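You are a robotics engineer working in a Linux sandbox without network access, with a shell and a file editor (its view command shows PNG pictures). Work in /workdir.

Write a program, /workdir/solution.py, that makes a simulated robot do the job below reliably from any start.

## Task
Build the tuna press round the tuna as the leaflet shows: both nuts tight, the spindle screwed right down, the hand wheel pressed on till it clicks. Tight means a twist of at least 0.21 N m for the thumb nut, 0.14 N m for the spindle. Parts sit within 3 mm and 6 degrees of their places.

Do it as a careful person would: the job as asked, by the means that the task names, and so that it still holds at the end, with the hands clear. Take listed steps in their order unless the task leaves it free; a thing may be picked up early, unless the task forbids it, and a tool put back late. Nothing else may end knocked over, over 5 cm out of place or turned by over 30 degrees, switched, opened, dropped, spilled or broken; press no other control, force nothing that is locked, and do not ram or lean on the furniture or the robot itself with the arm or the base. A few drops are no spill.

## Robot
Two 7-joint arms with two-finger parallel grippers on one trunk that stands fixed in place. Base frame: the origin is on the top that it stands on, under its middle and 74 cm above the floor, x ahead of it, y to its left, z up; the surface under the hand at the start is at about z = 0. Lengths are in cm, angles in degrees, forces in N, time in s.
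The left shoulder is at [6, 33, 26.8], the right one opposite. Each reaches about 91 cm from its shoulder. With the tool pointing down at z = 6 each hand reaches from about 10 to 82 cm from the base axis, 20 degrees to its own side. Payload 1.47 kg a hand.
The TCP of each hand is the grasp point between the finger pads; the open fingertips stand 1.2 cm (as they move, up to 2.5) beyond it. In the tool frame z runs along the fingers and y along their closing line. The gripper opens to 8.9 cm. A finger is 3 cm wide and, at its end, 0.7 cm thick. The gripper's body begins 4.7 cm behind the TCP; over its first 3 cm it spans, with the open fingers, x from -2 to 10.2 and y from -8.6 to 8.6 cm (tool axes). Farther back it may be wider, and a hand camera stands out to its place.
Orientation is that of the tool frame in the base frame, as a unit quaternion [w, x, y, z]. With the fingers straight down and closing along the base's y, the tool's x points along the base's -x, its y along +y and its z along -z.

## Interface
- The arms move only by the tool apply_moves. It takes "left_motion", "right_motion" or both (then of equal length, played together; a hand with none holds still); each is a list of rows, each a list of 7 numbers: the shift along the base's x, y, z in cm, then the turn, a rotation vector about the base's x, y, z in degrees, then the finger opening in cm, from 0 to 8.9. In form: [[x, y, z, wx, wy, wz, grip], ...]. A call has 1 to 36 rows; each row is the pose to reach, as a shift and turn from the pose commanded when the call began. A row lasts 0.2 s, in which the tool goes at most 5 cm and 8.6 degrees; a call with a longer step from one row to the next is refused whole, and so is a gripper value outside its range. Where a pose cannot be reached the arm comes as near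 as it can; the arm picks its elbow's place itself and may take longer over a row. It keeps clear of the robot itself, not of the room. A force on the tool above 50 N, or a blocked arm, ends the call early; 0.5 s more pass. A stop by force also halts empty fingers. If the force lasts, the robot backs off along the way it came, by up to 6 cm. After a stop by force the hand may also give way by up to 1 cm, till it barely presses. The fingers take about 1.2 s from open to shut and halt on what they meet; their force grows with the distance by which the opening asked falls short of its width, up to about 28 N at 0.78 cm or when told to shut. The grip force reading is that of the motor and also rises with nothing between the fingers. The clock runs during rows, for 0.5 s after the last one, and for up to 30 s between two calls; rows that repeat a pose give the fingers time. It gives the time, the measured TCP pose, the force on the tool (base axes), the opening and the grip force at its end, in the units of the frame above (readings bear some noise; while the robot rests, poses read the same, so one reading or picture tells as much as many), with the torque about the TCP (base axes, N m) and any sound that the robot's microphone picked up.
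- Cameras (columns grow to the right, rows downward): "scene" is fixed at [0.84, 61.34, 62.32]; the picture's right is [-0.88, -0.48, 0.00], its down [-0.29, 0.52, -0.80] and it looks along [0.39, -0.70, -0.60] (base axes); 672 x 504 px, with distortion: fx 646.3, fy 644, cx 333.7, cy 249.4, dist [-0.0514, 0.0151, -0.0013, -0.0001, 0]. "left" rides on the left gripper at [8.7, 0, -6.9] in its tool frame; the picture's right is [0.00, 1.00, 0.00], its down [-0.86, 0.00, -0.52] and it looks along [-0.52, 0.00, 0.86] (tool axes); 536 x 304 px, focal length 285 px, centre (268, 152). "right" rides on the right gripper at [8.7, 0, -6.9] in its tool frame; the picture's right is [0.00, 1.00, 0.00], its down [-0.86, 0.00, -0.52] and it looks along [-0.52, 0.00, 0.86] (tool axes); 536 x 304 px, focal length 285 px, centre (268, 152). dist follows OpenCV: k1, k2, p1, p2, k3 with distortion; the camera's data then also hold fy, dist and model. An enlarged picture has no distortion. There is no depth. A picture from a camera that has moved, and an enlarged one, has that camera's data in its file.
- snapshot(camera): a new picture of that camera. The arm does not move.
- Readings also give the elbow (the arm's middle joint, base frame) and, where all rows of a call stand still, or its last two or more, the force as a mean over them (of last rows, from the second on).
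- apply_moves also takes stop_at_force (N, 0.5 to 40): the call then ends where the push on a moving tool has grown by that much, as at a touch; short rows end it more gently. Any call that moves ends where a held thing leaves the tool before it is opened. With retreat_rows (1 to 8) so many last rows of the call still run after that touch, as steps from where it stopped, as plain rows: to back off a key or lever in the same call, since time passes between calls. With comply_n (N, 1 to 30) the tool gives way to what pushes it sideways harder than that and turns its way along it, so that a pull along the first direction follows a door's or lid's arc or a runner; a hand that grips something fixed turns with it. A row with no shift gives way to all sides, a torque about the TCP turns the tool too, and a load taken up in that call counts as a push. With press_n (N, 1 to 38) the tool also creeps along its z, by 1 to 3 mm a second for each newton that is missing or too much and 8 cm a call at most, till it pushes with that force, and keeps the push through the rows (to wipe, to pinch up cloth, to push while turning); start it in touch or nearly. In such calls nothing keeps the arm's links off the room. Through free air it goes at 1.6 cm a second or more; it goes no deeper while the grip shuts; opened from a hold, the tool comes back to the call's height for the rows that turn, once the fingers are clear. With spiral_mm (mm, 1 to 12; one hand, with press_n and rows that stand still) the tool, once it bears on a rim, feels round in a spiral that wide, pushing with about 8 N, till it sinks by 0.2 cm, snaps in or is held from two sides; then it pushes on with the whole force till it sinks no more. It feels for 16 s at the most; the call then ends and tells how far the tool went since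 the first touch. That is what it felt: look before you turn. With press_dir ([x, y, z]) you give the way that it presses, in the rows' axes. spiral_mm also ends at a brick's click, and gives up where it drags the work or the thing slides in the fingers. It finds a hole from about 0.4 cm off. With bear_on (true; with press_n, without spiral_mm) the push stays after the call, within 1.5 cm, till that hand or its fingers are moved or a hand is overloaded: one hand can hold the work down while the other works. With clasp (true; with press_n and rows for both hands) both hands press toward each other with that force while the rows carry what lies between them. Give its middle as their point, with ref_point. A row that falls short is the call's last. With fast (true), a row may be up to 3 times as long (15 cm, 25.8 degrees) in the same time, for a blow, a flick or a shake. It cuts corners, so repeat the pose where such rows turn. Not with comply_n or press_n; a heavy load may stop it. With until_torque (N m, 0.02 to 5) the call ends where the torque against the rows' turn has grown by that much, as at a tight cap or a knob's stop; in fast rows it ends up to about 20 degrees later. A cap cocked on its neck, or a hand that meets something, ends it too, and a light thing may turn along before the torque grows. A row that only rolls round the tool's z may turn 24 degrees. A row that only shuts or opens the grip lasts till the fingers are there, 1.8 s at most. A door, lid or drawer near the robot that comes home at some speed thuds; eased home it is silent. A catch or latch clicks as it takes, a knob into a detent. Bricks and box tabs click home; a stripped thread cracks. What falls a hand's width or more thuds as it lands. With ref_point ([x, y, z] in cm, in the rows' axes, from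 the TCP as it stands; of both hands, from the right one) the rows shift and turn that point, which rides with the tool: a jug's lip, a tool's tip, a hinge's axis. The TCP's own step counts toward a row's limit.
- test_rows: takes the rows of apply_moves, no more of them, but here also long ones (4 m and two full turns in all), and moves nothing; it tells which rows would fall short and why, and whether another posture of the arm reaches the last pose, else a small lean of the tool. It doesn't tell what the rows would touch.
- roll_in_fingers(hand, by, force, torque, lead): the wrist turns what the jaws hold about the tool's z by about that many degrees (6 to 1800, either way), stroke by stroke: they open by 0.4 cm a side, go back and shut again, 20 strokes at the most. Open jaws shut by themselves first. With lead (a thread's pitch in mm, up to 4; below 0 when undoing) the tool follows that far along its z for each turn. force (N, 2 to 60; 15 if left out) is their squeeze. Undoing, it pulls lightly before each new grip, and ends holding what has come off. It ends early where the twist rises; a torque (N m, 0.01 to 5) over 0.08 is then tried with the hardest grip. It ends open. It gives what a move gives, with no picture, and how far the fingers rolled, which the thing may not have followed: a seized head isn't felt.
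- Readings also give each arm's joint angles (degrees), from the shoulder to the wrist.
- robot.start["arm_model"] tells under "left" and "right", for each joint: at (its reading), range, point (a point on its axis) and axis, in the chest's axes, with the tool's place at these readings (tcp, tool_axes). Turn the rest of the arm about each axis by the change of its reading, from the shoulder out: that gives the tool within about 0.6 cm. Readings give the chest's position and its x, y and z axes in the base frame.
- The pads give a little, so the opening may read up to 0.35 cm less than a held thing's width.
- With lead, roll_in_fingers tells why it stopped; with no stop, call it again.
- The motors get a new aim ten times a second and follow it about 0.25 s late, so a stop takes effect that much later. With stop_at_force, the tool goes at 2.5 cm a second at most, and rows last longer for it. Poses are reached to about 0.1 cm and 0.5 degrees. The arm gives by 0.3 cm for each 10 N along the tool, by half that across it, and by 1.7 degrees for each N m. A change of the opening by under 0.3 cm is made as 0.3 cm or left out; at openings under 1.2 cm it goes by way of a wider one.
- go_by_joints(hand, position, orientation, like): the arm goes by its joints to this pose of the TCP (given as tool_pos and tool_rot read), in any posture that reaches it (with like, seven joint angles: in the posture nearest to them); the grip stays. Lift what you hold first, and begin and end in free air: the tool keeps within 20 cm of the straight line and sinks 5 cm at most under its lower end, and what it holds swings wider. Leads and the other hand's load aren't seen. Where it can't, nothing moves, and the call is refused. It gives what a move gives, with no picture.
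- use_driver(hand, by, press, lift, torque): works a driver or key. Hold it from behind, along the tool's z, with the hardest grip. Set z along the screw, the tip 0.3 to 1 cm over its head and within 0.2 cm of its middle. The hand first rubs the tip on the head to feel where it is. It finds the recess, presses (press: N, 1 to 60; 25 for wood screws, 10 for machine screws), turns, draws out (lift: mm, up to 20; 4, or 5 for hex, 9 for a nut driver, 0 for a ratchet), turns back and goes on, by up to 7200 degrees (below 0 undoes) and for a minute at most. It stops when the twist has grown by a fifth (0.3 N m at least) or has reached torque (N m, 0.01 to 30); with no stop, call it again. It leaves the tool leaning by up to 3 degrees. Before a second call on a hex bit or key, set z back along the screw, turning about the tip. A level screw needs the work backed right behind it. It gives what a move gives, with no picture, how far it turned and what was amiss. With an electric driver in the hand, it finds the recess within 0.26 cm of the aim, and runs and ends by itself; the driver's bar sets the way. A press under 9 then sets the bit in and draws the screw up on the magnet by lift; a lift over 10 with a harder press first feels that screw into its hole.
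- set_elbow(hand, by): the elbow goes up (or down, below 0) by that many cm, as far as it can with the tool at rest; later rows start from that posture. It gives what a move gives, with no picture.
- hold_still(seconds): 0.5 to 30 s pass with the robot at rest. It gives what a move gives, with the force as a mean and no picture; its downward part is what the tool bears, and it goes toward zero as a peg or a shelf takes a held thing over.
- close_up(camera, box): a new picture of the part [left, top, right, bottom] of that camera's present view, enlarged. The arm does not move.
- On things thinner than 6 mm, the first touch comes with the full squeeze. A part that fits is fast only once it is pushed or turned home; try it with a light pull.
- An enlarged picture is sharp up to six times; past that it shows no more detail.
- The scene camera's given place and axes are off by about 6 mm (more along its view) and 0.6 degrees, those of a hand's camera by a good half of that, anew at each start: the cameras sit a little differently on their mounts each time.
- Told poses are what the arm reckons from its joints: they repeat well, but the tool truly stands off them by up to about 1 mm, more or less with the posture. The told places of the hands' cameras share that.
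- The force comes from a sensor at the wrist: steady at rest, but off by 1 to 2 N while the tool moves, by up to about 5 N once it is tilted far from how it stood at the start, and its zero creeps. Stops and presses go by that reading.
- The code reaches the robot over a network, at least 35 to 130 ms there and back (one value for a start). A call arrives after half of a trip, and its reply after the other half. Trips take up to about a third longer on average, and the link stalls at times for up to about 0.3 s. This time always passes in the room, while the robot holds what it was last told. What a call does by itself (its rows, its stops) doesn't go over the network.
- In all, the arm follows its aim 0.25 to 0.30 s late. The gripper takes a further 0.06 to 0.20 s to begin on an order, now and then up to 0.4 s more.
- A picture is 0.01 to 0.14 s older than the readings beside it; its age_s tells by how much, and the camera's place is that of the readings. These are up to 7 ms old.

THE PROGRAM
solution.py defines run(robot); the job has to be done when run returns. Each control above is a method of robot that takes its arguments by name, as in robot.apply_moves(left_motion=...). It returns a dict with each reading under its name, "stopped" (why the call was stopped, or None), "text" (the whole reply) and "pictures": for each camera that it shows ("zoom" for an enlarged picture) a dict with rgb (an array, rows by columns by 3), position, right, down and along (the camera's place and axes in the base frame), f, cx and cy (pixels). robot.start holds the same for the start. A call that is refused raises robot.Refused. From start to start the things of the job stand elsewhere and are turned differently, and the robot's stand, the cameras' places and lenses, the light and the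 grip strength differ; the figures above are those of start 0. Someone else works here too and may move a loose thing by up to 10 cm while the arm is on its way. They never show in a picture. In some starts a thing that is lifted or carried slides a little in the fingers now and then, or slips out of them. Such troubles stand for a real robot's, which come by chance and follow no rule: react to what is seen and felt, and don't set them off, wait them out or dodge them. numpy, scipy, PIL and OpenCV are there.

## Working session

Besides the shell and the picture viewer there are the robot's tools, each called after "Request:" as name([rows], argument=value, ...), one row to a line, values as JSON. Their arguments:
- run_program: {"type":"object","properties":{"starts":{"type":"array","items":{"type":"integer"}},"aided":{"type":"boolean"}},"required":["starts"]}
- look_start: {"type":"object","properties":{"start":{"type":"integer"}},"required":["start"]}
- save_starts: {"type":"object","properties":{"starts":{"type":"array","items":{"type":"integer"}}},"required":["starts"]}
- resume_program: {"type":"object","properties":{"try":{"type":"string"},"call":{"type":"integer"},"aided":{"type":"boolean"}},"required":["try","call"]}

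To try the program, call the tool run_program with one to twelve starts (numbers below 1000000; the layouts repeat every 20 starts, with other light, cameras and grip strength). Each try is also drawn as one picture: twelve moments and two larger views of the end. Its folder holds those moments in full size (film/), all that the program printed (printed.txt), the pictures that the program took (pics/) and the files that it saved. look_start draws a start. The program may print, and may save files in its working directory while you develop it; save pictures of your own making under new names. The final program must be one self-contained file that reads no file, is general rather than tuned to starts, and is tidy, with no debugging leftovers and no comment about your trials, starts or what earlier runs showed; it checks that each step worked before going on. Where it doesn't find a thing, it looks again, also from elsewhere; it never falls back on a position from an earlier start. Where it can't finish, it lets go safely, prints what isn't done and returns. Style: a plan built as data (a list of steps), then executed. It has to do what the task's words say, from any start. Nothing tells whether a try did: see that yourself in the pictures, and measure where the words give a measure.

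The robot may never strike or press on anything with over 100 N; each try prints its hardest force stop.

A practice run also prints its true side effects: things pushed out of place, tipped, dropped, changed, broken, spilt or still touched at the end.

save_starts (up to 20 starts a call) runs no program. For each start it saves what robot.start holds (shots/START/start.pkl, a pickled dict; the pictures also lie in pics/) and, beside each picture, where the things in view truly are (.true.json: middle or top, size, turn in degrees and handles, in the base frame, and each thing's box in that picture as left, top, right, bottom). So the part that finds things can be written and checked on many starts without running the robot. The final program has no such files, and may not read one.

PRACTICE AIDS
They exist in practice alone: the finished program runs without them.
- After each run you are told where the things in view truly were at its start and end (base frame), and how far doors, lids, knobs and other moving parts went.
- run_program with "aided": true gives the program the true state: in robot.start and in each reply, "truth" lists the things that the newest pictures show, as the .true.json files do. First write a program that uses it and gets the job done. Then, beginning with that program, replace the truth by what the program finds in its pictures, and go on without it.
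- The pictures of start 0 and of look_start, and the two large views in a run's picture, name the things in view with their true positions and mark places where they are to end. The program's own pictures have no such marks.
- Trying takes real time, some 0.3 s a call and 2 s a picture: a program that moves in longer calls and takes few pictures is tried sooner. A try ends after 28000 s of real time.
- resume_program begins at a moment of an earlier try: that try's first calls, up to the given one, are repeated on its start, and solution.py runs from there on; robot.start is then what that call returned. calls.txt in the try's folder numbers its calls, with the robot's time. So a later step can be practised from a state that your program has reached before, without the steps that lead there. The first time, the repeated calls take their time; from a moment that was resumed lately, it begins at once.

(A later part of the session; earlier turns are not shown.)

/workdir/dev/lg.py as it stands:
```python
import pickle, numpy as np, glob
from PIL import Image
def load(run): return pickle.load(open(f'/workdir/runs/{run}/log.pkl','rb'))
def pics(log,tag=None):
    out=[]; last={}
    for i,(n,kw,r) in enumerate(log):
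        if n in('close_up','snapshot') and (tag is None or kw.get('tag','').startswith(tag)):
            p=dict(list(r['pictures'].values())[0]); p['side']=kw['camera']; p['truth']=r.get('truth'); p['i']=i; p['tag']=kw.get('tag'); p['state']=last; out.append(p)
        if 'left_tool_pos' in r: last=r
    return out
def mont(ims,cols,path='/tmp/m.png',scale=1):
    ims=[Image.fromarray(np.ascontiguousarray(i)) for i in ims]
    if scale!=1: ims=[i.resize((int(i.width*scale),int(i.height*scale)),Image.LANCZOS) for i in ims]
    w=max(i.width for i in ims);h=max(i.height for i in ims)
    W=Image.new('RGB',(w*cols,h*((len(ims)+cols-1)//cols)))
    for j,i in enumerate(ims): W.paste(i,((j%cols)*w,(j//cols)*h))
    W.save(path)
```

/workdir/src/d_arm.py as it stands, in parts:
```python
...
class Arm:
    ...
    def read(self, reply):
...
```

Request:
run_program(starts=[65,66,68,71,72,74,75,78], aided=true)

```text
start 65: the program ran to its end; ended at 2004 s after 923 calls; force stops 0; side effects: none; picture: runs/026_start65/film.png
truly, at the start (base frame, cm): drip dish middle [30.0, 22.0, 2.2], turned -90.0 degrees; drain block middle [29.3, 31.2, 2.3], turned 88.0 degrees; cake of tuna middle [40.8, 17.7, 2.7], turned -170.0 degrees; perforated sleeve middle [41.3, 26.1, 4.4], turned 9.0 degrees; plunger middle [20.4, -27.6, 2.9], turned -170.0 degrees; bridge bar middle [42.5, -23.5, 3.3], turned -90.0 degrees; spacer tube middle [35.0, -23.0, 5.9], turned -90.0 degrees; spacer tube middle [35.0, -29.0, 5.9], turned -90.0 degrees; thumb nut middle [19.3, -20.8, 2.0], turned 70.0 degrees; thumb nut middle [30.5, -30.7, 2.0], turned 70.0 degrees; spindle middle [35.0, -15.0, 3.6], turned -90.0 degrees; hand wheel middle [40.6, 4.1, 2.1],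 turned 135.0 degrees; press plinth middle [26.0, 2.0, 8.5], turned -90.0 degrees; press parts board middle [31.0, 2.0, 1.4], turned -90.0 degrees; tuna press leaflet middle [57.9, 1.3, 13.3], turned -91.0 degrees
truly, at the end (base frame, cm): drip dish middle [26.0, 2.1, 5.2], turned -67.0 degrees; drain block middle [26.0, 2.1, 5.7], turned 80.0 degrees; cake of tuna middle [26.0, 2.0, 8.2], turned 124.0 degrees; perforated sleeve middle [26.0, 2.1, 7.8], turned -178.0 degrees; plunger middle [26.0, 2.1, 11.4], turned -151.0 degrees; bridge bar middle [26.1, 2.0, 14.4], turned -90.0 degrees; spacer tube middle [26.1, 10.0, 8.8], turned -67.0 degrees; spacer tube middle [26.1, -6.1, 8.8], turned -68.0 degrees; thumb nut middle [26.0, -6.0, 15.4], turned 108.0 degrees; thumb nut middle [26.0, 10.0, 15.4], turned -174.0 degrees; spindle middle [26.1, 2.0, 15.5], turned -15.0 degrees; hand wheel middle [26.1, 2.0, 17.6], turned -180.0 degrees
 162 TROUBLE DROP sleeve
 271 TROUBLE DROP plunger
 427 TROUBLE the left arm cannot go there: it found no way there; nothing moved
 469 TROUBLE DROP spindle
 698 TROUBLE the spindle is not where it was
 859 TROUBLE DROP hand wheel
The press is built.
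real s 4332 calls 920

start 66: the program ran to its end; ended at 1423 s after 614 calls; force stops 0; side effects: none; picture: runs/026_start66/film.png
truly, at the start (base frame, cm): drip dish middle [28.8, 17.6, 2.2], turned -18.0 degrees; drain block middle [37.8, 30.8, 2.3], turned -105.0 degrees; cake of tuna middle [44.0, 19.0, 2.7], turned 73.0 degrees; perforated sleeve middle [47.9, 31.2, 3.9], turned 82.0 degrees; plunger middle [17.4, -20.9, 2.9], turned -112.0 degrees; bridge bar middle [42.5, -28.5, 3.3], turned -90.0 degrees; spacer tube middle [35.0, -28.0, 5.9], turned -90.0 degrees; spacer tube middle [35.0, -34.0, 5.9], turned -90.0 degrees; thumb nut middle [23.6, -28.0, 2.0], turned 19.0 degrees; thumb nut middle [24.4, -37.8, 2.0], turned -166.0 degrees; spindle middle [36.6, -23.2, 2.7], turned 24.0 degrees; hand wheel middle [40.9, 2.6, 2.1], turned 84.0 degrees; tuna press leaflet middle [58.2, -3.2, 13.3], turned -90.0 degrees; press plinth middle [26.0, -3.0, 8.5], turned -90.0 degrees; press parts board middle [31.0, -3.0, 1.4], turned -90.0 degrees
truly, at the end (base frame, cm): drip dish middle [26.0, -3.0, 5.2], turned 4.0 degrees; drain block middle [26.0, -3.0, 5.7], turned -172.0 degrees; cake of tuna middle [26.0, -2.9, 8.2], turned -3.0 degrees; perforated sleeve middle [25.9, -2.9, 7.8], turned 103.0 degrees; plunger middle [26.0, -2.9, 11.4], turned -59.0 degrees; bridge bar middle [26.0, -3.0, 14.4], turned -90.0 degrees; spacer tube middle [26.0, 5.0, 8.8], turned -68.0 degrees; spacer tube middle [26.1, -11.0, 8.8], turned -68.0 degrees; thumb nut middle [26.0, 5.0, 15.4], turned -19.0 degrees; thumb nut middle [26.0, -11.0, 15.4], turned -70.0 degrees; spindle middle [26.0, -3.0, 15.5], turned -46.0 degrees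; hand wheel middle [26.0, -3.0, 17.6], turned 89.0 degrees
 101 TROUBLE the drain block is not where it was
 166 TROUBLE DROP tuna
 270 TROUBLE the left arm cannot go there: it found no way there; nothing moved
 408 TROUBLE DROP thumb nut
The press is built.
real s 2881 calls 612

start 68: the program ran to its end; ended at 1143 s after 459 calls; force stops 0; side effects: none; picture: runs/026_start68/film.png
truly, at the start (base frame, cm): drip dish middle [33.2, 10.9, 2.2], turned -88.0 degrees; drain block middle [54.1, 25.2, 1.1], turned -28.0 degrees; cake of tuna middle [48.5, 13.0, 2.7], turned 90.0 degrees; perforated sleeve middle [45.0, 22.0, 4.4], turned -90.0 degrees; bridge bar middle [47.5, -33.5, 3.3], turned -90.0 degrees; spacer tube middle [40.0, -33.0, 5.9], turned -90.0 degrees; spacer tube middle [40.0, -39.0, 5.9], turned -90.0 degrees; thumb nut middle [35.3, -38.0, 2.0], turned -118.0 degrees; thumb nut middle [36.6, -43.8, 2.0], turned -73.0 degrees; spindle middle [40.0, -25.0, 3.6], turned -90.0 degrees; hand wheel middle [44.6, -5.4, 2.1], turned -25.0 degrees; press plinth middle [31.0, -8.0, 8.5], turned -90.0 degrees; press parts board middle [36.0, -8.0, 1.4], turned -90.0 degrees; tuna press leaflet middle [63.0, -8.0, 13.3], turned -90.0 degrees
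truly, at the end (base frame, cm): drip dish middle [31.0, -8.0, 5.2], turned -66.0 degrees; drain block middle [31.1, -8.0, 5.7], turned -130.0 degrees; cake of tuna middle [31.2, -8.1, 8.2], turned 23.0 degrees; perforated sleeve middle [31.1, -8.0, 7.8], turned -158.0 degrees; plunger middle [31.1, -8.1, 11.4], turned -128.0 degrees; bridge bar middle [31.0, -8.0, 14.4], turned -90.0 degrees; spacer tube middle [31.1, 0.0, 8.8], turned -68.0 degrees; spacer tube middle [31.0, -16.0, 8.8], turned -68.0 degrees; thumb nut middle [31.0, -16.0, 15.4], turned -67.0 degrees; spindle middle [31.0, -8.0, 15.5], turned -65.0 degrees; hand wheel middle [31.0, -8.0, 17.6], turned -44.0 degrees
 109 TROUBLE DROP drain block
 227 TROUBLE DROP plunger
The press is built.
real s 2298 calls 460

start 71: the program ran to its end; ended at 1524 s after 656 calls; force stops 0; side effects: none; picture: runs/026_start71/film.png
truly, at the start (base frame, cm): drip dish middle [34.8, 23.5, 2.2], turned 86.0 degrees; drain block middle [54.0, 22.9, 1.1], turned -174.0 degrees; cake of tuna middle [48.5, 12.1, 2.7], turned 116.0 degrees; perforated sleeve middle [45.0, 27.0, 4.4], turned -90.0 degrees; plunger middle [25.6, -19.1, 2.9], turned 35.0 degrees; bridge bar middle [47.5, -28.5, 3.3], turned -90.0 degrees; spacer tube middle [40.0, -28.0, 5.9], turned -90.0 degrees; spacer tube middle [40.0, -34.0, 5.9], turned -90.0 degrees; thumb nut middle [29.8, -26.0, 2.0], turned -170.0 degrees; spindle middle [34.6, -19.0, 2.7], turned 90.0 degrees; hand wheel middle [46.2, -9.4, 2.1], turned -125.0 degrees; press plinth middle [31.0, -3.0, 8.5], turned -90.0 degrees; press parts board middle [36.0, -3.0, 1.4], turned -90.0 degrees; tuna press leaflet middle [63.0, -3.0, 13.3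], turned -90.0 degrees
truly, at the end (base frame, cm): drip dish middle [31.1, -3.0, 5.2], turned -11.0 degrees; drain block middle [31.1, -3.0, 5.7], turned -122.0 degrees; cake of tuna middle [31.1, -3.0, 8.2], turned 34.0 degrees; perforated sleeve middle [31.1, -3.0, 7.8], turned -58.0 degrees; plunger middle [31.2, -2.9, 11.4], turned 53.0 degrees; bridge bar middle [31.1, -3.0, 14.4], turned -90.0 degrees; spacer tube middle [31.1, -11.0, 8.8], turned -67.0 degrees; thumb nut middle [31.1, -11.0, 15.4], turned 7.0 degrees; thumb nut middle [31.0, 5.0, 15.4], turned -129.0 degrees; spindle middle [31.1, -3.0, 15.5], turned -74.0 degrees; hand wheel middle [31.1, -3.0, 17.6], turned -136.0 degrees
 162 TROUBLE DROP sleeve
 248 TROUBLE DROP plunger
 381 TROUBLE DROP thumb nut
The press is built.
real s 3022 calls 657

start 72: the program ran to its end; ended at 1472 s after 659 calls; force stops 0; side effects: none; picture: runs/026_start72/film.png
truly, at the start (base frame, cm): drip dish middle [30.0, 22.0, 2.2], turned -90.0 degrees; drain block middle [49.8, 30.7, 1.1], turned -55.0 degrees; cake of tuna middle [41.8, 23.9, 2.7], turned 11.0 degrees; perforated sleeve middle [39.6, 36.2, 4.4], turned 170.0 degrees; plunger middle [18.4, -33.1, 2.9], turned 170.0 degrees; bridge bar middle [42.5, -23.5, 3.3], turned -90.0 degrees; spacer tube middle [35.0, -23.0, 5.9], turned -90.0 degrees; spacer tube middle [35.0, -29.0, 5.9], turned -90.0 degrees; thumb nut middle [26.4, -28.9, 2.0], turned 125.0 degrees; thumb nut middle [29.7, -34.0, 2.0], turned 178.0 degrees; spindle middle [33.4, -18.6, 2.7], turned -171.0 degrees; hand wheel middle [37.4, 0.9, 2.1], turned -173.0 degrees; tuna press leaflet middle [58.0, 2.0, 13.3], turned -90.0 degrees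; press plinth middle [26.0, 2.0, 8.5], turned -90.0 degrees; press parts board middle [31.0, 2.0, 1.4], turned -90.0 degrees
truly, at the end (base frame, cm): drip dish middle [26.0, 2.0, 5.2], turned -63.0 degrees; drain block middle [26.0, 1.9, 5.7], turned -168.0 degrees; cake of tuna middle [26.0, 1.9, 8.2], turned -101.0 degrees; perforated sleeve middle [26.0, 1.9, 7.8], turned -108.0 degrees; plunger middle [26.1, 1.8, 11.4], turned -48.0 degrees; bridge bar middle [26.1, 2.0, 14.4], turned -90.0 degrees; spacer tube middle [26.0, 10.0, 8.8], turned -68.0 degrees; spacer tube middle [26.0, -6.0, 8.8], turned -68.0 degrees; thumb nut middle [26.0, 10.0, 15.4], turned 75.0 degrees; thumb nut middle [26.0, -6.0, 15.4], turned -108.0 degrees; spindle middle [26.1, 2.0, 15.5], turned 26.0 degrees; hand wheel middle [26.1, 2.0, 17.6], turned -135.0 degrees
 141 TROUBLE DROP tuna
 213 TROUBLE DROP sleeve
 441 TROUBLE the thumb nut slipped out of the fingers
 479 TROUBLE the thumb nut slipped out of the fingers
 537 TROUBLE the thumb nut does not come tight
The press is built.
real s 3034 calls 660

start 74: the program ran to its end; ended at 1342 s after 572 calls; force stops 0; side effects: none; picture: runs/026_start74/film.png
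truly, at the start (base frame, cm): drip dish middle [30.0, 22.0, 2.2], turned -90.0 degrees; drain block middle [29.0, 34.0, 2.3], turned -90.0 degrees; cake of tuna middle [42.8, 24.1, 2.7], turned -50.0 degrees; perforated sleeve middle [45.9, 34.2, 4.4], turned 21.0 degrees; plunger middle [19.4, -24.8, 2.9], turned 176.0 degrees; bridge bar middle [42.5, -23.5, 3.3], turned -90.0 degrees; spacer tube middle [35.0, -23.0, 5.9], turned -90.0 degrees; spacer tube middle [35.0, -29.0, 5.9], turned -90.0 degrees; thumb nut middle [29.3, -26.1, 2.0], turned -10.0 degrees; spindle middle [33.0, -18.5, 2.7], turned 92.0 degrees; hand wheel middle [41.3, -4.0, 2.1], turned -131.0 degrees; tuna press leaflet middle [58.2, -0.5, 13.3], turned -90.0 degrees; press parts board middle [31.0, 2.0, 1.4], turned -90.0 degrees; press plinth middle [26.0, 2.0, 8.5], turned -90.0 degrees
truly, at the end (base frame, cm): drip dish middle [26.0, 2.1, 5.2], turned -68.0 degrees; cake of tuna middle [26.1, 2.1, 8.2], turned -118.0 degrees; perforated sleeve middle [26.1, 2.0, 7.8], turned -47.0 degrees; plunger middle [26.0, 2.0, 11.4], turned 126.0 degrees; bridge bar middle [26.0, 2.0, 14.4], turned -90.0 degrees; spacer tube middle [26.0, 10.1, 8.8], turned -68.0 degrees; spacer tube middle [26.0, -6.0, 8.8], turned -68.0 degrees; thumb nut middle [26.0, 10.0, 15.4], turned 86.0 degrees; thumb nut middle [26.0, -6.0, 15.4], turned -7.0 degrees; hand wheel middle [26.0, 2.0, 17.6], turned -134.0 degrees
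 187 TROUBLE DROP plunger
 360 TROUBLE DROP thumb nut
The press is built.
real s 2650 calls 573

start 75: the program ran to its end; ended at 1715 s after 820 calls; force stops 0; side effects: press basket was dropped, not set down; press nut0 was dropped, not set down; press nut1 was dropped, not set down; picture: runs/026_start75/film.png
truly, at the start (base frame, cm): drip dish middle [30.0, 22.0, 2.2], turned -90.0 degrees; drain block middle [33.5, 36.7, 2.3], turned 115.0 degrees; cake of tuna middle [41.2, 17.2, 2.7], turned -143.0 degrees; perforated sleeve middle [44.8, 35.4, 4.4], turned -3.0 degrees; plunger middle [18.2, -30.0, 2.9], turned 24.0 degrees; bridge bar middle [42.5, -23.5, 3.3], turned -90.0 degrees; spacer tube middle [35.0, -23.0, 5.9], turned -90.0 degrees; spacer tube middle [35.0, -29.0, 5.9], turned -90.0 degrees; thumb nut middle [27.0, -24.0, 2.0], turned -90.0 degrees; thumb nut middle [29.4, -31.0, 2.0], turned 169.0 degrees; spindle middle [32.1, -17.3, 2.7], turned -46.0 degrees; hand wheel middle [39.5, 7.3, 2.1], turned -2.0 degrees; press plinth middle [26.0, 2.0, 8.5], turned -90.0 degrees; tuna press leaflet middle [57.9, 3.7, 13.3], turned -89.0 degrees; press parts board middle [31.0, 2.0, 1.4], turned -90.0 degrees
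truly, at the end (base frame, cm): drip dish middle [25.9, 2.0, 5.2], turned -67.0 degrees; drain block middle [25.9, 2.1, 5.7], turned 47.0 degrees; cake of tuna middle [26.0, 2.0, 8.2], turned 148.0 degrees; perforated sleeve middle [26.0, 2.1, 7.8], turned -83.0 degrees; plunger middle [26.0, 2.1, 11.4], turned 152.0 degrees; bridge bar middle [26.0, 2.0, 14.4], turned -90.0 degrees; spacer tube middle [26.0, -6.0, 8.8], turned -19.0 degrees; spacer tube middle [25.9, 10.0, 8.8], turned -68.0 degrees; thumb nut middle [26.0, -6.0, 15.4], turned -116.0 degrees; thumb nut middle [26.0, 10.0, 15.4], turned -23.0 degrees; spindle middle [26.0, 2.0, 15.5], turned 56.0 degrees; hand wheel middle [26.0, 2.0, 17.6], turned 46.0 degrees
 161 TROUBLE DROP sleeve
 251 TROUBLE DROP spacer
 399 TROUBLE DROP thumb nut
 439 TROUBLE DROP thumb nut
 759 TROUBLE DROP hand wheel
The press is built.
real s 3236 calls 819

start 78: the program ran to its end; ended at 1563 s after 684 calls; force stops 0; side effects: none; picture: runs/026_start78/film.png
truly, at the start (base frame, cm): drip dish middle [35.1, 13.6, 2.2], turned -93.0 degrees; drain block middle [34.0, 24.0, 2.3], turned -90.0 degrees; cake of tuna middle [48.4, 12.1, 2.7], turned -89.0 degrees; perforated sleeve middle [48.3, 19.9, 4.4], turned 8.0 degrees; plunger middle [23.2, -28.2, 2.9], turned 44.0 degrees; bridge bar middle [47.5, -33.5, 3.3], turned -90.0 degrees; spacer tube middle [40.0, -33.0, 5.9], turned -90.0 degrees; spacer tube middle [40.0, -39.0, 5.9], turned -90.0 degrees; thumb nut middle [36.1, -33.5, 2.0], turned -98.0 degrees; thumb nut middle [29.8, -44.9, 2.0], turned 99.0 degrees; spindle middle [41.1, -18.8, 2.7], turned -153.0 degrees; hand wheel middle [45.3, -5.2, 2.1], turned 71.0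 degrees; press plinth middle [31.0, -8.0, 8.5], turned -90.0 degrees; press parts board middle [36.0, -8.0, 1.4], turned -90.0 degrees; tuna press leaflet middle [62.7, -8.9, 13.3], turned -91.0 degrees
truly, at the end (base frame, cm): drip dish middle [31.0, -8.0, 5.2], turned -160.0 degrees; drain block middle [31.0, -8.0, 5.7], turned -116.0 degrees; cake of tuna middle [31.0, -8.0, 8.2], turned -148.0 degrees; perforated sleeve middle [31.0, -8.0, 7.8], turned -68.0 degrees; plunger middle [31.0, -8.0, 11.4], turned 44.0 degrees; bridge bar middle [31.0, -7.9, 14.4], turned -90.0 degrees; spacer tube middle [30.9, 0.0, 8.8], turned -68.0 degrees; spacer tube middle [30.9, -16.0, 8.8], turned -68.0 degrees; thumb nut middle [31.0, 0.0, 15.4], turned -40.0 degrees; thumb nut middle [31.0, -16.0, 15.4], turned 154.0 degrees; spindle middle [31.0, -7.9, 15.5], turned -43.0 degrees; hand wheel middle [31.0, -7.9, 17.6], turned 0.0 degrees
 106 TROUBLE the drain block slipped out of the fingers
 146 TROUBLE DROP drain block
 241 TROUBLE DROP sleeve
 306 TROUBLE DROP plunger
 341 TROUBLE the fingers did not get the plunger
 451 TROUBLE DROP bridge
 627 TROUBLE DROP hand wheel
The press is built.
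real s 2975 calls 685
```

```bash
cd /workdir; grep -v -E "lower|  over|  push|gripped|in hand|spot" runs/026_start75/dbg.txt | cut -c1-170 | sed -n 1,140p
```

```text
   4 press 0.59 [26.25 2.00 0.00] 0.00
  27 calib left [-0.22 -0.01 0.19 -0.04 -0.12 -0.48 0.07 0.23 -0.43] [26.03 1.99 0.00] 0.19 0.67
  62 calib right [-0.09 -0.02 -0.05 0.04 -0.12 -0.23 -0.00 -0.00 -0.24] [25.94 1.97 0.00] 0.15 0.68
  71 fetch drip dish right tilt 0 width 1.60 yaw 112.69 to [-0.09 -0.02 4.20]
  76 look drip dish 0.69 [29.93 22.00 2.20] 0.00 90.19
  94 look drip dish 0.68 [25.87 2.04 5.20] 0.00 112.65
  94 SEAT drip dish [-0.07 0.07 4.20]
  94 fetch drain block left tilt 0 width 5.30 yaw -67.31 to [-0.04 0.04 4.60]
 101 look drain block 0.65 [33.48 36.72 2.25] 0.00 90.19
 119 look drain block 0.67 [25.97 2.06 5.65] 0.00 22.69
 119 SEAT drain block [-0.06 0.07 4.60]
 119 fetch tuna left tilt 0 width 5.00 yaw 112.69 to [-0.03 0.04 6.70]
 125 look tuna 0.67 [41.14 17.40 2.70] 0.00 90.19
 148 look tuna 0.46 [26.17 1.85 8.20] 0.00 22.69
 148 SEAT tuna [0.14 -0.14 6.70]
 148 fetch sleeve left tilt 0 width 6.10 yaw 112.69 to [-0.03 0.04 4.60]
 153 look sleeve 0.72 [44.79 35.42 4.38] 0.00 90.19
 160 DROP sleeve 27.81
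 161   !! apply_moves ['heard: thud']
 161 TROUBLE DROP sleeve
 187 fetch sleeve left tilt 0 width 6.10 yaw 112.69 to [-0.03 0.04 4.60]
 193 look sleeve 0.76 [41.98 37.78 4.38] 0.00 90.19
 213 look sleeve 0.59 [26.07 2.04 7.77] 0.00 22.69
 213 SEAT sleeve [0.04 0.05 4.60]
 213 fetch plunger right tilt -24 width 1.80 yaw 7.69 to [-0.07 0.01 9.70]
 219 look plunger 0.60 [18.20 -30.00 2.90] 0.00 90.19
 238 look plunger 0.58 [25.93 2.07 11.40] 0.00 -142.35
 238 SEAT plunger [-0.01 0.10 9.70]
 238 fetch spacer right tilt 0 width 2.00 yaw 112.69 to [-0.09 7.98 4.20]
 243 look spacer 0.67 [34.98 -22.99 5.85] 0.00 90.19
 250 DROP spacer 20.08
 251 TROUBLE DROP spacer
 278 fetch spacer right tilt 0 width 2.00 yaw 112.69 to [-0.09 7.98 4.20]
 282 look spacer 0.69 [35.02 -29.00 5.85] 0.00 90.19
 301 look spacer 0.67 [25.94 9.97 8.85] 0.00 112.65
 301 SEAT spacer [0.02 8.00 4.20]
 301 fetch spacer right tilt 0 width 2.00 yaw -6.00 to [13.97 -8.05 1.20]
 306 look spacer 0.64 [34.11 -20.86 2.20] 90.00 -9.12
 320 fetch spacer right tilt 42 width 2.00 yaw 129.00 to [13.98 -6.05 1.20]
 326 look spacer 0.60 [38.86 -4.53 2.20] 90.00 -51.03
 340 fetch spacer right tilt 0 width 2.00 yaw 148.50 to [-0.10 -8.02 4.20]
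 344 look spacer 0.71 [39.96 -3.98 5.85] 0.00 126.00
 363 look spacer 0.64 [25.94 -6.02 8.85] 0.00 112.65
 363 SEAT spacer [-0.02 -7.99 4.20]
 363 fetch bridge right tilt 0 width 3.20 yaw 90.19 to [-0.09 -0.02 13.50]
 368 look bridge 0.74 [42.51 -23.47 3.30] 0.00 90.05
 385 look bridge 0.64 [25.94 1.98 14.40] 0.00 90.34
 385 SEAT bridge [-0.00 0.01 13.50]
 385 fetch thumb nut left tilt 0 width 3.00 yaw -82.31 to [0.00 8.00 15.45]
 391 look thumb nut 0.73 [29.43 -31.02 1.95] 0.00 90.19
 398 DROP thumb nut 6.24
 399   !! apply_moves ['heard: thud']
 399 TROUBLE DROP thumb nut
 425 fetch thumb nut left tilt 0 width 3.00 yaw -82.31 to [0.00 8.00 15.45]
 431 look thumb nut 0.74 [27.03 -24.01 1.95] 0.00 90.19
 438 DROP thumb nut -11.13
 439   !! apply_moves ['heard: thud']
 439 TROUBLE DROP thumb nut
 464 fetch thumb nut left tilt 0 width 3.00 yaw -82.31 to [0.00 8.00 15.45]
 470 look thumb nut 0.66 [27.36 -34.02 1.95] 180.00 0.00
 470 fetch thumb nut left tilt 0 width 3.00 yaw 142.69 to [0.00 8.00 15.45]
 476 look thumb nut 0.65 [23.55 -18.79 1.95] 180.00 0.00
 476 fetch thumb nut right tilt 50 width 3.00 yaw -120.00 to [9.00 -17.00 2.80]
 483 look thumb nut 0.58 [27.28 -34.05 1.95] 180.00 0.00
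 497 fetch thumb nut right tilt 50 width 3.00 yaw 90.00 to [9.00 -17.00 2.80]
 503 look thumb nut 0.48 [35.06 -15.28 4.26] 90.00 90.14
 503 fetch thumb nut left tilt 58 width 3.00 yaw -89.86 to [9.00 -17.00 2.80]
 510 look thumb nut 0.52 [34.99 -14.53 4.26] 90.00 -89.73
 510 fetch thumb nut right tilt 50 width 3.00 yaw 90.27 to [9.00 -17.00 2.80]
 517 look thumb nut 0.52 [35.09 -14.82 4.26] 90.00 -89.43
 531 fetch thumb nut left tilt 0 width 3.00 yaw -142.31 to [0.00 8.00 15.45]
 538 look thumb nut 0.73 [35.09 -15.14 3.55] 0.00 30.19
 554   roll 0.33 None ['fingers rolled: 720.0', 'strokes: 6']
 555   roll 0.59 None ['fingers rolled: 720.0', 'strokes: 6']
 556   roll 0.93 None ['fingers rolled: 720.0', 'strokes: 6']
 557   roll 0.98 the twist at the wrist rose to the torque asked for ['fingers rolled: 11.0', 'strokes: 2']
 561 look thumb nut 0.66 [25.92 10.06 15.45] 0.00 37.69
 561 SEAT thumb nut [-0.09 8.07 14.70]
 561 fetch thumb nut right tilt 50 width 3.00 yaw 120.00 to [9.00 -17.00 2.80]
 567 look thumb nut 0.73 [23.52 -18.78 1.95] 180.00 0.00
 581 fetch thumb nut left tilt -35 width 3.00 yaw 150.00 to [9.00 -17.00 2.80]
 588 look thumb nut 0.51 [34.95 -14.92 4.26] 90.00 150.84
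 588 fetch thumb nut right tilt 0 width 1.50 yaw 60.84 to [13.97 -8.05 1.20]
 595 look thumb nut 0.46 [35.25 -15.04 4.26] 90.00 149.04
 609 fetch thumb nut left tilt 50 width 3.00 yaw -74.16 to [9.00 -17.00 2.80]
 616 look thumb nut 0.55 [39.60 -6.35 2.66] 90.00 105.76
 622 refused it found no way there; nothing moved [41.00 1.00 6.00 139.00 106.00 22.00 -126.00] [46.00 16.00 0.00 116.00 54.00 50.00 68.00]
 631 fetch thumb nut right tilt 0 width 3.00 yaw 37.69 to [-0.10 -8.02 15.45]
 638 look thumb nut 0.73 [35.08 -15.00 3.55] 0.00 -89.81
 659   roll 0.13 None ['fingers rolled: 720.0', 'strokes: 5']
 660   roll 0.18 None ['fingers rolled: 720.0', 'strokes: 6']
 661   roll 0.31 None ['fingers rolled: 720.0', 'strokes: 6']
 662   roll 0.33 the twist at the wrist rose to the torque asked for ['fingers rolled: 21.0', 'strokes: 2']
 666 look thumb nut 0.43 [25.94 -5.93 15.45] 0.00 7.65
 666 SEAT thumb nut [-0.02 -7.90 14.70]
 666 fetch spindle left tilt 0 width 4.80 yaw -140.00 to [13.97 -8.05 1.20]
 672 look spindle 0.52 [32.03 -17.12 2.67] 90.00 129.53
 686 fetch spindle left tilt 50 width 3.00 yaw -95.00 to [9.00 -17.00 1.20]
 692 look spindle 0.55 [39.60 -6.42 2.67] 90.00 84.15
 698 refused it found no way there; nothing moved [30.00 5.00 6.00 135.00 79.00 42.00 -123.00] [55.00 7.00 0.00 130.00 69.00 23.00 85.00]
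 709 fetch spindle right tilt 0 width 3.00 yaw 162.50 to [-0.09 -0.01 14.75]
 716 look spindle 0.49 [34.98 -15.04 3.60] 0.00 140.00
 732   roll 0.78 None ['fingers rolled: 720.0', 'strokes: 5']
 733   roll 1.54 the twist at the wrist rose to the torque asked for ['fingers rolled: 674.0', 'strokes: 6']
 737 look spindle 0.52 [25.98 2.05 15.60] 0.00 112.65
 737 SEAT spindle [0.04 0.08 13.20]
 737 fetch hand wheel left tilt 0 width 5.70 yaw 130.69 to [0.03 0.05 17.60]
 743 look hand wheel 0.68 [39.49 7.38 2.05] 0.00 111.06
 743 fetch hand wheel right tilt 0 width 5.70 yaw 133.56 to [-0.07 0.03 17.60]
 750 look hand wheel 0.70 [39.43 7.34 2.05] 0.00 111.15
 758 DROP hand wheel 60.50
 759   !! apply_moves ['heard: thud']
 759 TROUBLE DROP hand wheel
 786 fetch hand wheel left tilt 0 width 5.70 yaw 19.69 to [0.03 0.05 17.60]
 792 look hand wheel 0.64 [35.54 9.92 2.05] 0.00 131.49
 811   press 8 [26.10 1.97 21.00] [-0.20 1.60 7.40] None 
 812   press 16 [26.12 1.96 21.00] [-2.50 5.50 15.50] None 
 813   !! apply_moves ['heard: snap']
 813   press 24 [26.11 2.00 20.89] [-6.60 11.00 24.80] snap 
 817 look hand wheel 0.61 [26.02 2.05 17.60] 0.00 158.43
 817 SEAT hand wheel [-0.01 0.06 16.75]
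```

```bash
cd /workdir; awk '$1>=420 && $1<=600' runs/026_start72/dbg.txt | grep -v -E "  over|gripped|spot" | cut -c1-260 | head -90
```

```text
 420   lower [-0.01 0.00 -0.06] [-0.20 -0.70 0.90] stopped in row 13 (lef
 423   roll 0.16 None ['fingers rolled: 720.0', 'strokes: 6']
 424   roll 0.32 None ['fingers rolled: 720.0', 'strokes: 6']
 425   roll 0.53 None ['fingers rolled: 720.0', 'strokes: 6']
 426   roll 0.55 the twist at the wrist rose to the torque asked for ['fingers rolled: 11.0', 'strokes: 2']
 430 look thumb nut 0.64 [25.94 10.10 15.45] 0.00 52.48
 430 SEAT thumb nut [-0.03 8.05 14.70]
 430 fetch thumb nut right tilt 0 width 3.00 yaw 22.48 to [0.08 -8.07 15.45]
 436 look thumb nut 0.71 [29.78 -33.99 1.95] 0.00 89.98
 441 TROUBLE the thumb nut slipped out of the fingers
 469 fetch thumb nut right tilt 0 width 3.00 yaw 22.48 to [0.08 -8.07 15.45]
 474 look thumb nut 0.72 [29.78 -34.05 1.95] 0.00 89.98
 479 TROUBLE the thumb nut slipped out of the fingers
 506 fetch thumb nut right tilt 0 width 3.00 yaw 22.48 to [0.08 -8.07 15.45]
 511 look thumb nut 0.71 [29.75 -34.12 1.95] 0.00 89.98
 521 in hand thumb nut 0.60 0.44 [0.00 0.00 0.18]
 524   lower [-0.08 0.06 0.40] [-0.60 0.70 0.90] stopped in row 11 (rig
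 525   push [-0.05 0.07 0.39] [-3.10 0.70 3.00] [0.03 0.02 -0.01]
 527 in hand thumb nut 0.59 0.62 [0.00 0.00 -0.02]
 529   lower [-0.07 0.05 0.31] [-1.20 2.20 -0.20] stopped in row 3 (righ
 530   push [-0.10 0.05 0.24] [-0.20 0.80 0.30] [0.06 -0.09 -0.02]
 531   lower [-0.09 0.05 0.19] [-0.30 0.30 1.40] stopped in row 4 (righ
 532   push [-0.10 0.04 0.19] [-0.10 3.00 2.90] [0.01 -0.08 -0.02]
 535   roll 0.33 None ['fingers rolled: 720.0', 'strokes: 5']
 536   roll 0.69 None ['fingers rolled: 720.0', 'strokes: 6']
 537   roll 1.10 None ['fingers rolled: 720.0', 'strokes: 6']
 537 TROUBLE the thumb nut does not come tight
 546 on press thumb nut 0.64 [0.00 -0.00 -0.75]
 550   roll 0.01 the twist at the wrist rose to the torque asked for ['fingers rolled: 41.0', 'strokes: 2']
 554 look thumb nut 0.66 [26.09 -6.03 15.45] 0.00 90.12
 554 SEAT thumb nut [0.04 -8.01 14.70]
 554 fetch spindle right tilt 0 width 1.20 yaw 10.00 to [14.00 -9.99 1.20]
 559 look spindle 0.54 [33.37 -18.34 2.67] 90.00 9.32
 571   lower [-0.01 0.01 0.01] [-0.50 0.20 1.20] stopped in row 10 (rig
 573 fetch spindle left tilt 42 width 3.00 yaw -125.00 to [9.00 -17.00 1.20]
 580 look spindle 0.55 [39.64 -8.43 2.67] 90.00 55.97
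 591 in hand spindle 0.39 0.33 [0.00 0.00 0.02]
 594   lower [0.00 -0.06 0.21] [-0.20 0.20 1.30] stopped in row 22 (lef
 595   push [0.01 -0.03 0.20] [-0.80 -0.30 4.40] [-0.06 -0.06 0.12]
 597 in hand spindle 0.34 0.29 [0.00 0.00 -0.02]
 599 fetch spindle left tilt 0 width 3.00 yaw -107.50 to [0.04 0.02 14.75]
```

```bash
cd /workdir; for d in runs/0{19,20,21,22,25,26}_*; do [ -f $d/printed.txt ] || continue; s=$(grep -h "slipped out" $d/printed.txt | sed -E 's/ *([0-9]+) TROUBLE the (.*) slipped.*/\1:\2/' | tr '\n' ','); e=$(grep -h -E "is built|Stopped" $d/printed.txt | cut -c1-70); [ -n "$s" ] && echo "$(basename $d) $s | $e"; done; echo; ls runs | wc -l; cat dev/t19.py | head -30
```

```text
019_start19 107:drain block, | Stopped because the spacer could not be built in. Not built in: spacer
020_start21 286:thumb nut, | The press is built.
020_start25 232:spacer, | Stopped because neither hand gets at the spacer. Not built in: spacer,
020_start26 130:tuna, | The press is built.
020_start27 283:thumb nut,350:thumb nut, | Stopped because the spindle could not be built in. Not built in: spind
021_start42 108:drain block, | Stopped because the drain block could not be built in (the right arm c
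021_start45 159:sleeve,316:thumb nut, | Stopped because the thumb nut could not be built in (the right hand fi
021_start47 334:thumb nut, | The press is built.
021_start49 333:thumb nut, | The press is built.
022_start73 81:drip dish,237:sleeve, | Stopped because the sleeve could not be built in (out of attempts). No
025_start73 663:thumb nut, | The press is built.
025_start78 114:drip dish, | Stopped because the spindle could not be built in (the spindle is not 
026_start72 441:thumb nut,479:thumb nut, | The press is built.
026_start78 106:drain block, | The press is built.

117
from lib import *
import sys
l=load(sys.argv[1]); sd=sys.argv[2]; prev=None
for i in range(int(sys.argv[3]),int(sys.argv[4])):
    n,kw,r=l[i]
    if f'{sd}_tool_pos' not in r: continue
    p=np.array(r[f'{sd}_tool_pos']); m=kw.get(f'{sd}_motion')
    print(i,n[:6],r['time_s'],p,'cmd',np.round(m[-1][:3],2) if m else kw.get('position') and np.round(kw['position'],2),len(m) if m else '','got',None if prev is None else (p-prev).round(2),'F',r[f'{sd}_ft_force'],r[f'{sd}_opening'],(r['stopped'] or '')[:110]); prev=p
```

View /workdir/runs/026_start74/film.png

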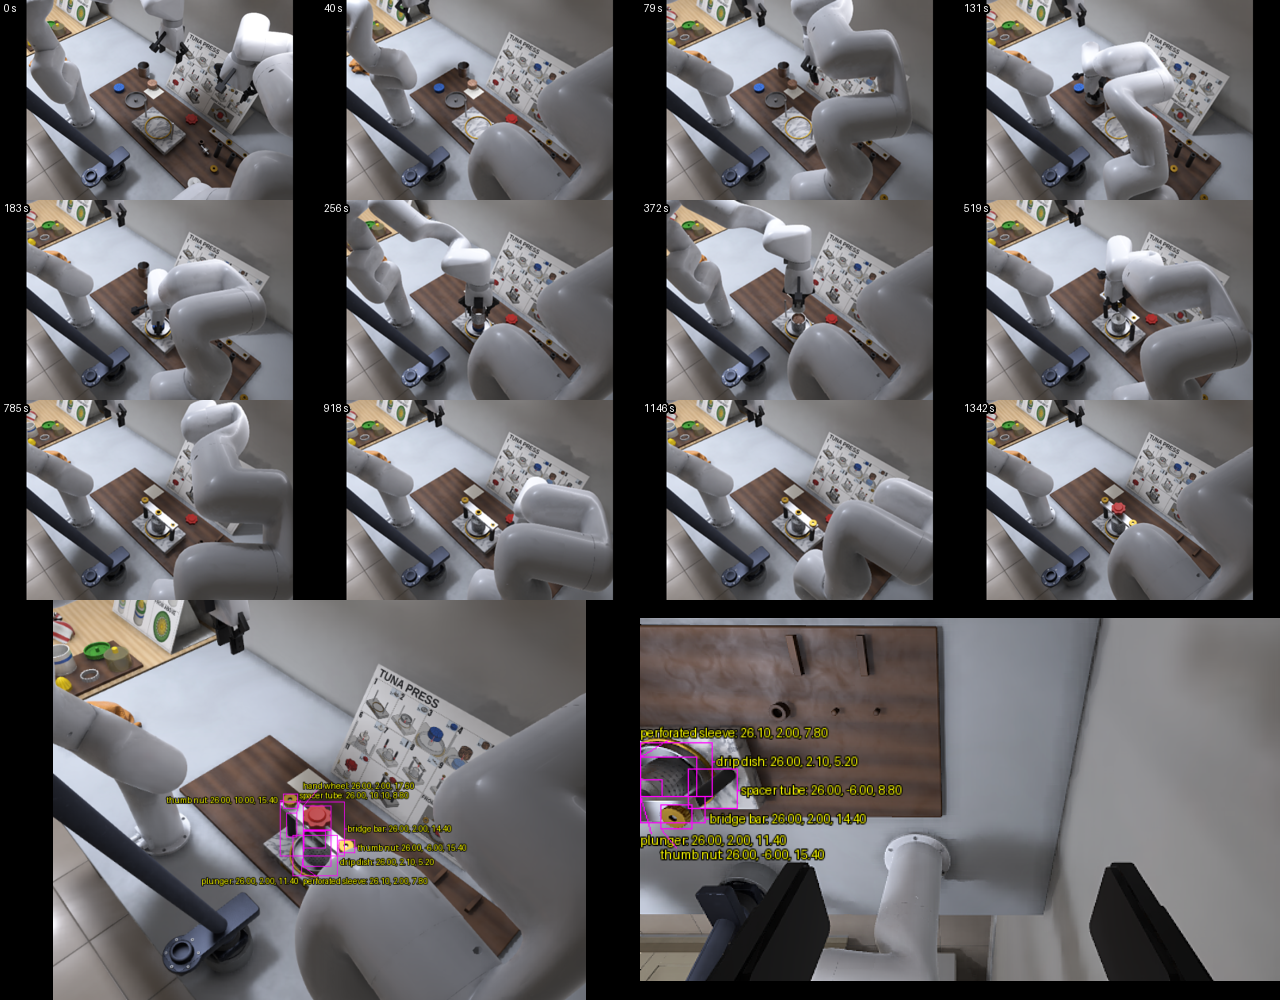

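```bash
cd /workdir/dev; export OMP_NUM_THREADS=1; python3 t19.py 026_start72 right 436 443; echo; python3 t19.py 026_start72 right 475 481; echo;  python3 t19.py 026_start72 right 512 522; echo; python3 t19.py 025_start73 right 658 665;  python3 t19.py 025_start73 left 658 665 | tail -3; grep -E "gripped" ../runs/026_start72/dbg.txt
```

```text
437 apply_ 891.4 [ 29.79 -34.03   6.22] cmd [ 0.06 -0.04 -2.  ] 1 got None F [-0.6, -0.1, 0.8] 5.36 
438 apply_ 893.0 [ 29.75 -34.01   4.13] cmd [ 0.  0. -2.] 5 got [-0.04  0.02 -2.09] F [-0.7, -0.2, 0.8] 5.36 
439 apply_ 894.3 [ 29.75 -34.01   4.13] cmd [0. 0. 0.] 1 got [0. 0. 0.] F [-0.8, -0.2, 0.7] 2.97 
440 hold_s 895.4 [ 29.75 -34.01   4.13] cmd None  got [0. 0. 0.] F [-0.9, -0.3, 0.8] 2.97 
441 apply_ 896.7 [ 29.74 -34.03   6.2 ] cmd [0. 0. 2.] 3 got [-0.01 -0.02  2.07] F [-0.8, -0.3, 0.5] 1.77 stopped in row 3 (right hand): the held thing left the tool; the commanded pose is now the measured one
442 apply_ 897.8 [ 29.74 -34.03   6.19] cmd [0. 0. 0.] 1 got [ 0.    0.   -0.01] F [-0.8, -0.2, 0.6] 3.96 

475 apply_ 942.7 [ 29.77 -34.05   6.18] cmd [ 0.07  0.15 -2.  ] 1 got None F [-0.3, 0.0, 0.9] 5.41 
476 apply_ 944.3 [ 29.83 -34.05   4.17] cmd [ 0.  0. -2.] 5 got [ 0.06  0.   -2.01] F [-0.2, -0.2, 0.9] 5.41 
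477 apply_ 945.7 [ 29.82 -34.05   4.17] cmd [0. 0. 0.] 1 got [-0.01  0.    0.  ] F [-0.5, -0.4, 1.0] 2.97 
478 hold_s 946.7 [ 29.82 -34.05   4.17] cmd None  got [0. 0. 0.] F [-0.5, -0.4, 1.0] 2.97 
479 apply_ 948.2 [ 29.8  -34.06   6.18] cmd [0. 0. 2.] 3 got [-0.02 -0.01  2.01] F [-0.3, -0.2, 0.6] 1.79 stopped in row 3 (right hand): the held thing left the tool; the commanded pose is now the measured one
480 apply_ 949.3 [ 29.79 -34.06   6.17] cmd [0. 0. 0.] 1 got [-0.01  0.   -0.01] F [-0.3, -0.2, 0.5] 4.0 

512 apply_ 991.8 [ 29.78 -34.13   6.2 ] cmd [ 0.04  0.09 -2.  ] 1 got None F [-0.2, 0.0, 0.9] 5.41 
513 apply_ 993.4 [ 29.79 -34.12   4.14] cmd [ 0.  0. -2.] 5 got [ 0.01  0.01 -2.06] F [-0.4, -0.1, 1.0] 5.41 
514 apply_ 994.9 [ 29.78 -34.13   4.14] cmd [0. 0. 0.] 1 got [-0.01 -0.01  0.  ] F [-0.5, -0.4, 0.9] 2.88 
515 hold_s 996.0 [ 29.78 -34.13   4.14] cmd None  got [0. 0. 0.] F [-0.6, -0.3, 1.0] 2.88 
516 apply_ 997.1 [ 29.69 -34.14   6.16] cmd [0. 0. 2.] 3 got [-0.09 -0.01  2.02] F [-0.4, 0.0, 0.3] 2.88 
517 apply_ 998.5 [ 29.67 -34.07  15.49] cmd [0.   0.   9.27] 4 got [-0.02  0.07  9.33] F [-0.2, -0.2, 0.3] 2.88 
518 go_by_ 1000.4 [26.02 -5.97 21.24] cmd [26.04 -6.01 21.24]  got [-3.65 28.1   5.75] F [-0.5, -0.7, 0.0] 2.88 
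519 hold_s 1001.5 [26.04 -6.02 21.21] cmd None  got [ 0.02 -0.05 -0.03] F [-0.4, -0.3, 0.0] 2.88 
520 hold_s 1002.5 [26.04 -6.02 21.21] cmd None  got [0. 0. 0.] F [-0.4, -0.3, 0.0] 2.88 

658 apply_ 1347.9 [ 40.98 -41.03  43.99] cmd None  got None F [-0.5, 0.4, 0.1] 8.87 
659 apply_ 1349.5 [ 40.98 -41.04  43.99] cmd None  got [ 0.   -0.01  0.  ] F [-0.2, 0.6, 0.3] 8.87 
660 apply_ 1351.2 [ 40.98 -41.04  43.99] cmd None  got [0. 0. 0.] F [-0.5, 0.4, 0.0] 8.87 
661 hold_s 1352.3 [ 40.98 -41.04  43.99] cmd None  got [0. 0. 0.] F [-0.9, 0.5, 0.0] 8.87 
662 apply_ 1353.5 [ 40.98 -41.04  43.98] cmd None  got [ 0.    0.   -0.01] F [-0.5, 0.4, 0.1] 8.87 
663 apply_ 1355.0 [ 40.98 -41.04  43.99] cmd None  got [0.   0.   0.01] F [-0.6, 0.3, 0.3] 8.87 stopped in row 4 (left hand): the held thing left the tool; the commanded pose is now the measured one
664 apply_ 1356.2 [ 40.98 -41.04  43.99] cmd None  got [0. 0. 0.] F [-0.6, 0.4, 0.0] 8.87 
662 apply_ 1353.5 [ 25.41 -29.02   6.19] cmd [0. 0. 2.] 3 got [0.01 0.06 1.99] F [-0.1, 0.3, -0.3] 2.89 
663 apply_ 1355.0 [ 25.4  -29.02  15.53] cmd [0.   0.   9.33] 4 got [-0.01  0.    9.34] F [0.1, 0.7, 0.6] 1.77 stopped in row 4 (left hand): the held thing left the tool; the commanded pose is now the measured one
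664 apply_ 1356.2 [ 25.39 -29.02  15.55] cmd [0. 0. 0.] 1 got [-0.01  0.    0.02] F [0.1, 0.4, 0.2] 3.91 
  80 gripped 1.61 [0.30 0.40 -0.10] [-0.01 -0.02 -0.01]
 108 gripped 5.24 [-0.50 0.30 0.40] [0.00 0.01 0.03]
 137 gripped 4.39 [0.80 -0.20 2.90] [0.02 -0.01 0.08]
 177 gripped 4.39 [0.30 0.10 1.30] [0.01 0.04 0.05]
 208 gripped 6.00 [-0.70 0.10 0.50] [0.01 0.02 0.02]
 271 gripped 6.05 [-1.30 0.20 1.10] [-0.02 0.01 -0.03]
 291 gripped 6.07 [-0.60 -0.60 0.60] [0.01 0.04 -0.01]
 317 gripped 1.79 [0.80 -0.30 0.70] [-0.02 -0.03 -0.04]
 341 gripped 2.00 [0.20 -0.20 -0.10] [0.03 0.06 0.01]
 364 gripped 2.00 [0.10 -0.50 -0.10] [0.04 -0.00 0.02]
 388 gripped 3.20 [-0.20 -0.60 0.40] [-0.01 -0.03 -0.05]
 411 gripped 2.92 [-0.20 0.00 0.50] [-0.01 0.02 0.00]
 440 gripped 2.97 [-0.90 -0.30 0.80] [-0.03 -0.02 -0.04]
 478 gripped 2.97 [-0.50 -0.40 1.00] [0.04 -0.00 0.00]
 515 gripped 2.88 [-0.60 -0.30 1.00] [0.03 -0.01 -0.03]
 563 gripped 1.15 [-0.30 -0.20 0.50] [-0.05 -0.02 0.02]
 584 gripped 2.97 [-0.80 0.40 0.40] [0.01 0.04 -0.01]
 609 gripped 2.99 [-0.20 0.10 0.80] [-0.05 0.00 0.04]
 635 gripped 5.80 [-1.00 0.00 0.30] [-0.01 -0.05 -0.03]
```

```bash
cd /workdir/dev; export OMP_NUM_THREADS=1; cat > t43.py <<'E'
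from lib import *
import sys,re,glob
for d in sorted(glob.glob('../runs/02[0-6]_*')):
    try: txt=open(d+'/printed.txt').read()
    except: continue
    ms=re.findall(r' *(\d+) TROUBLE the (.*) slipped',txt)
    if not ms: continue
    l=load(d.split('/')[-1])
    for c,name in ms:
        c=int(c); n,kw,r=l[c]
        sd=kw.get('hand') or ('left' if 'left_motion' in kw else 'right')
        # find the grip call
        k=c
        while k>0 and not (l[k][0]=='hold_still' and l[k-1][0]=='apply_moves' and len(l[k-1][1].get(sd+'_motion',[]))==1): k-=1
        rows=kw.get(sd+'_motion')
        print(d[8:],c,name,sd,n,'calls after grip',c-k,'z',r[f'{sd}_tool_pos'][2],'gripz',l[k][2][f'{sd}_tool_pos'][2],'open',l[k][2][f'{sd}_opening'],'ff',l[k][2][f'{sd}_finger_force'],'->',r[f'{sd}_opening'],(r['stopped'] or '')[:40],r.get('heard'))
E
python3 t43.py
```

```text
020_start21 286 thumb nut right apply_moves calls after grip 2 z 15.62 gripz 4.31 open 2.96 ff 28.0 -> 1.77 stopped in row 4 (right hand): the held  None
020_start25 232 spacer right apply_moves calls after grip 2 z 21.44 gripz 10.19 open 1.99 ff 27.7 -> 0.76 stopped in row 4 (right hand): the held  None
020_start26 130 tuna left apply_moves calls after grip 1 z 4.73 gripz 4.12 open 4.25 ff 3.3 -> 4.39 stopped in row 2 (left hand): the held t None
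020_start27 283 thumb nut right apply_moves calls after grip 2 z 6.63 gripz 4.15 open 3.0 ff 27.8 -> 1.76 stopped in row 1 (right hand): the held  None
020_start27 350 thumb nut right apply_moves calls after grip 2 z 15.67 gripz 4.33 open 3.0 ff 27.5 -> 1.85 stopped in row 4 (right hand): the held  thud
021_start42 108 drain block left go_by_joints calls after grip 3 z 20.45 gripz 4.07 open 5.25 ff 28.0 -> 4.12 stopped (left hand): the held thing left thud
021_start45 159 sleeve left apply_moves calls after grip 2 z 17.86 gripz 6.66 open 6.04 ff 27.8 -> 4.91 stopped in row 4 (left hand): the held t None
021_start45 316 thumb nut right go_by_joints calls after grip 3 z 20.09 gripz 4.17 open 3.0 ff 27.8 -> 1.76 stopped (right hand): the held thing lef thud
021_start47 334 thumb nut right apply_moves calls after grip 2 z 6.79 gripz 4.37 open 2.92 ff 28.4 -> 1.84 stopped in row 1 (right hand): the held  None
021_start49 333 thumb nut right apply_moves calls after grip 4 z 6.78 gripz 4.3 open 3.0 ff 27.7 -> 1.85 stopped in row 4 (right hand): the held  None
022_start73 81 drip dish right apply_moves calls after grip 1 z 6.41 gripz 4.42 open 1.6 ff 28.5 -> 0.37 stopped in row 3 (right hand): the held  None
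022_start73 237 sleeve left apply_moves calls after grip 2 z 18.06 gripz 5.53 open 6.09 ff 28.2 -> 4.9 stopped in row 5 (left hand): the held t thud
025_start73 663 thumb nut left apply_moves calls after grip 2 z 15.53 gripz 4.2 open 2.89 ff 27.4 -> 1.77 stopped in row 4 (left hand): the held t None
025_start78 114 drip dish right apply_moves calls after grip 2 z 16.52 gripz 4.42 open 1.61 ff 28.1 -> 0.31 stopped in row 5 (right hand): the held  None
026_start72 441 thumb nut right apply_moves calls after grip 1 z 6.2 gripz 4.13 open 2.97 ff 28.0 -> 1.77 stopped in row 3 (right hand): the held  None
026_start72 479 thumb nut right apply_moves calls after grip 1 z 6.18 gripz 4.17 open 2.97 ff 27.8 -> 1.79 stopped in row 3 (right hand): the held  None
026_start78 106 drain block left apply_moves calls after grip 1 z 6.12 gripz 4.11 open 5.25 ff 27.8 -> 4.03 stopped in row 3 (left hand): the held t None
```

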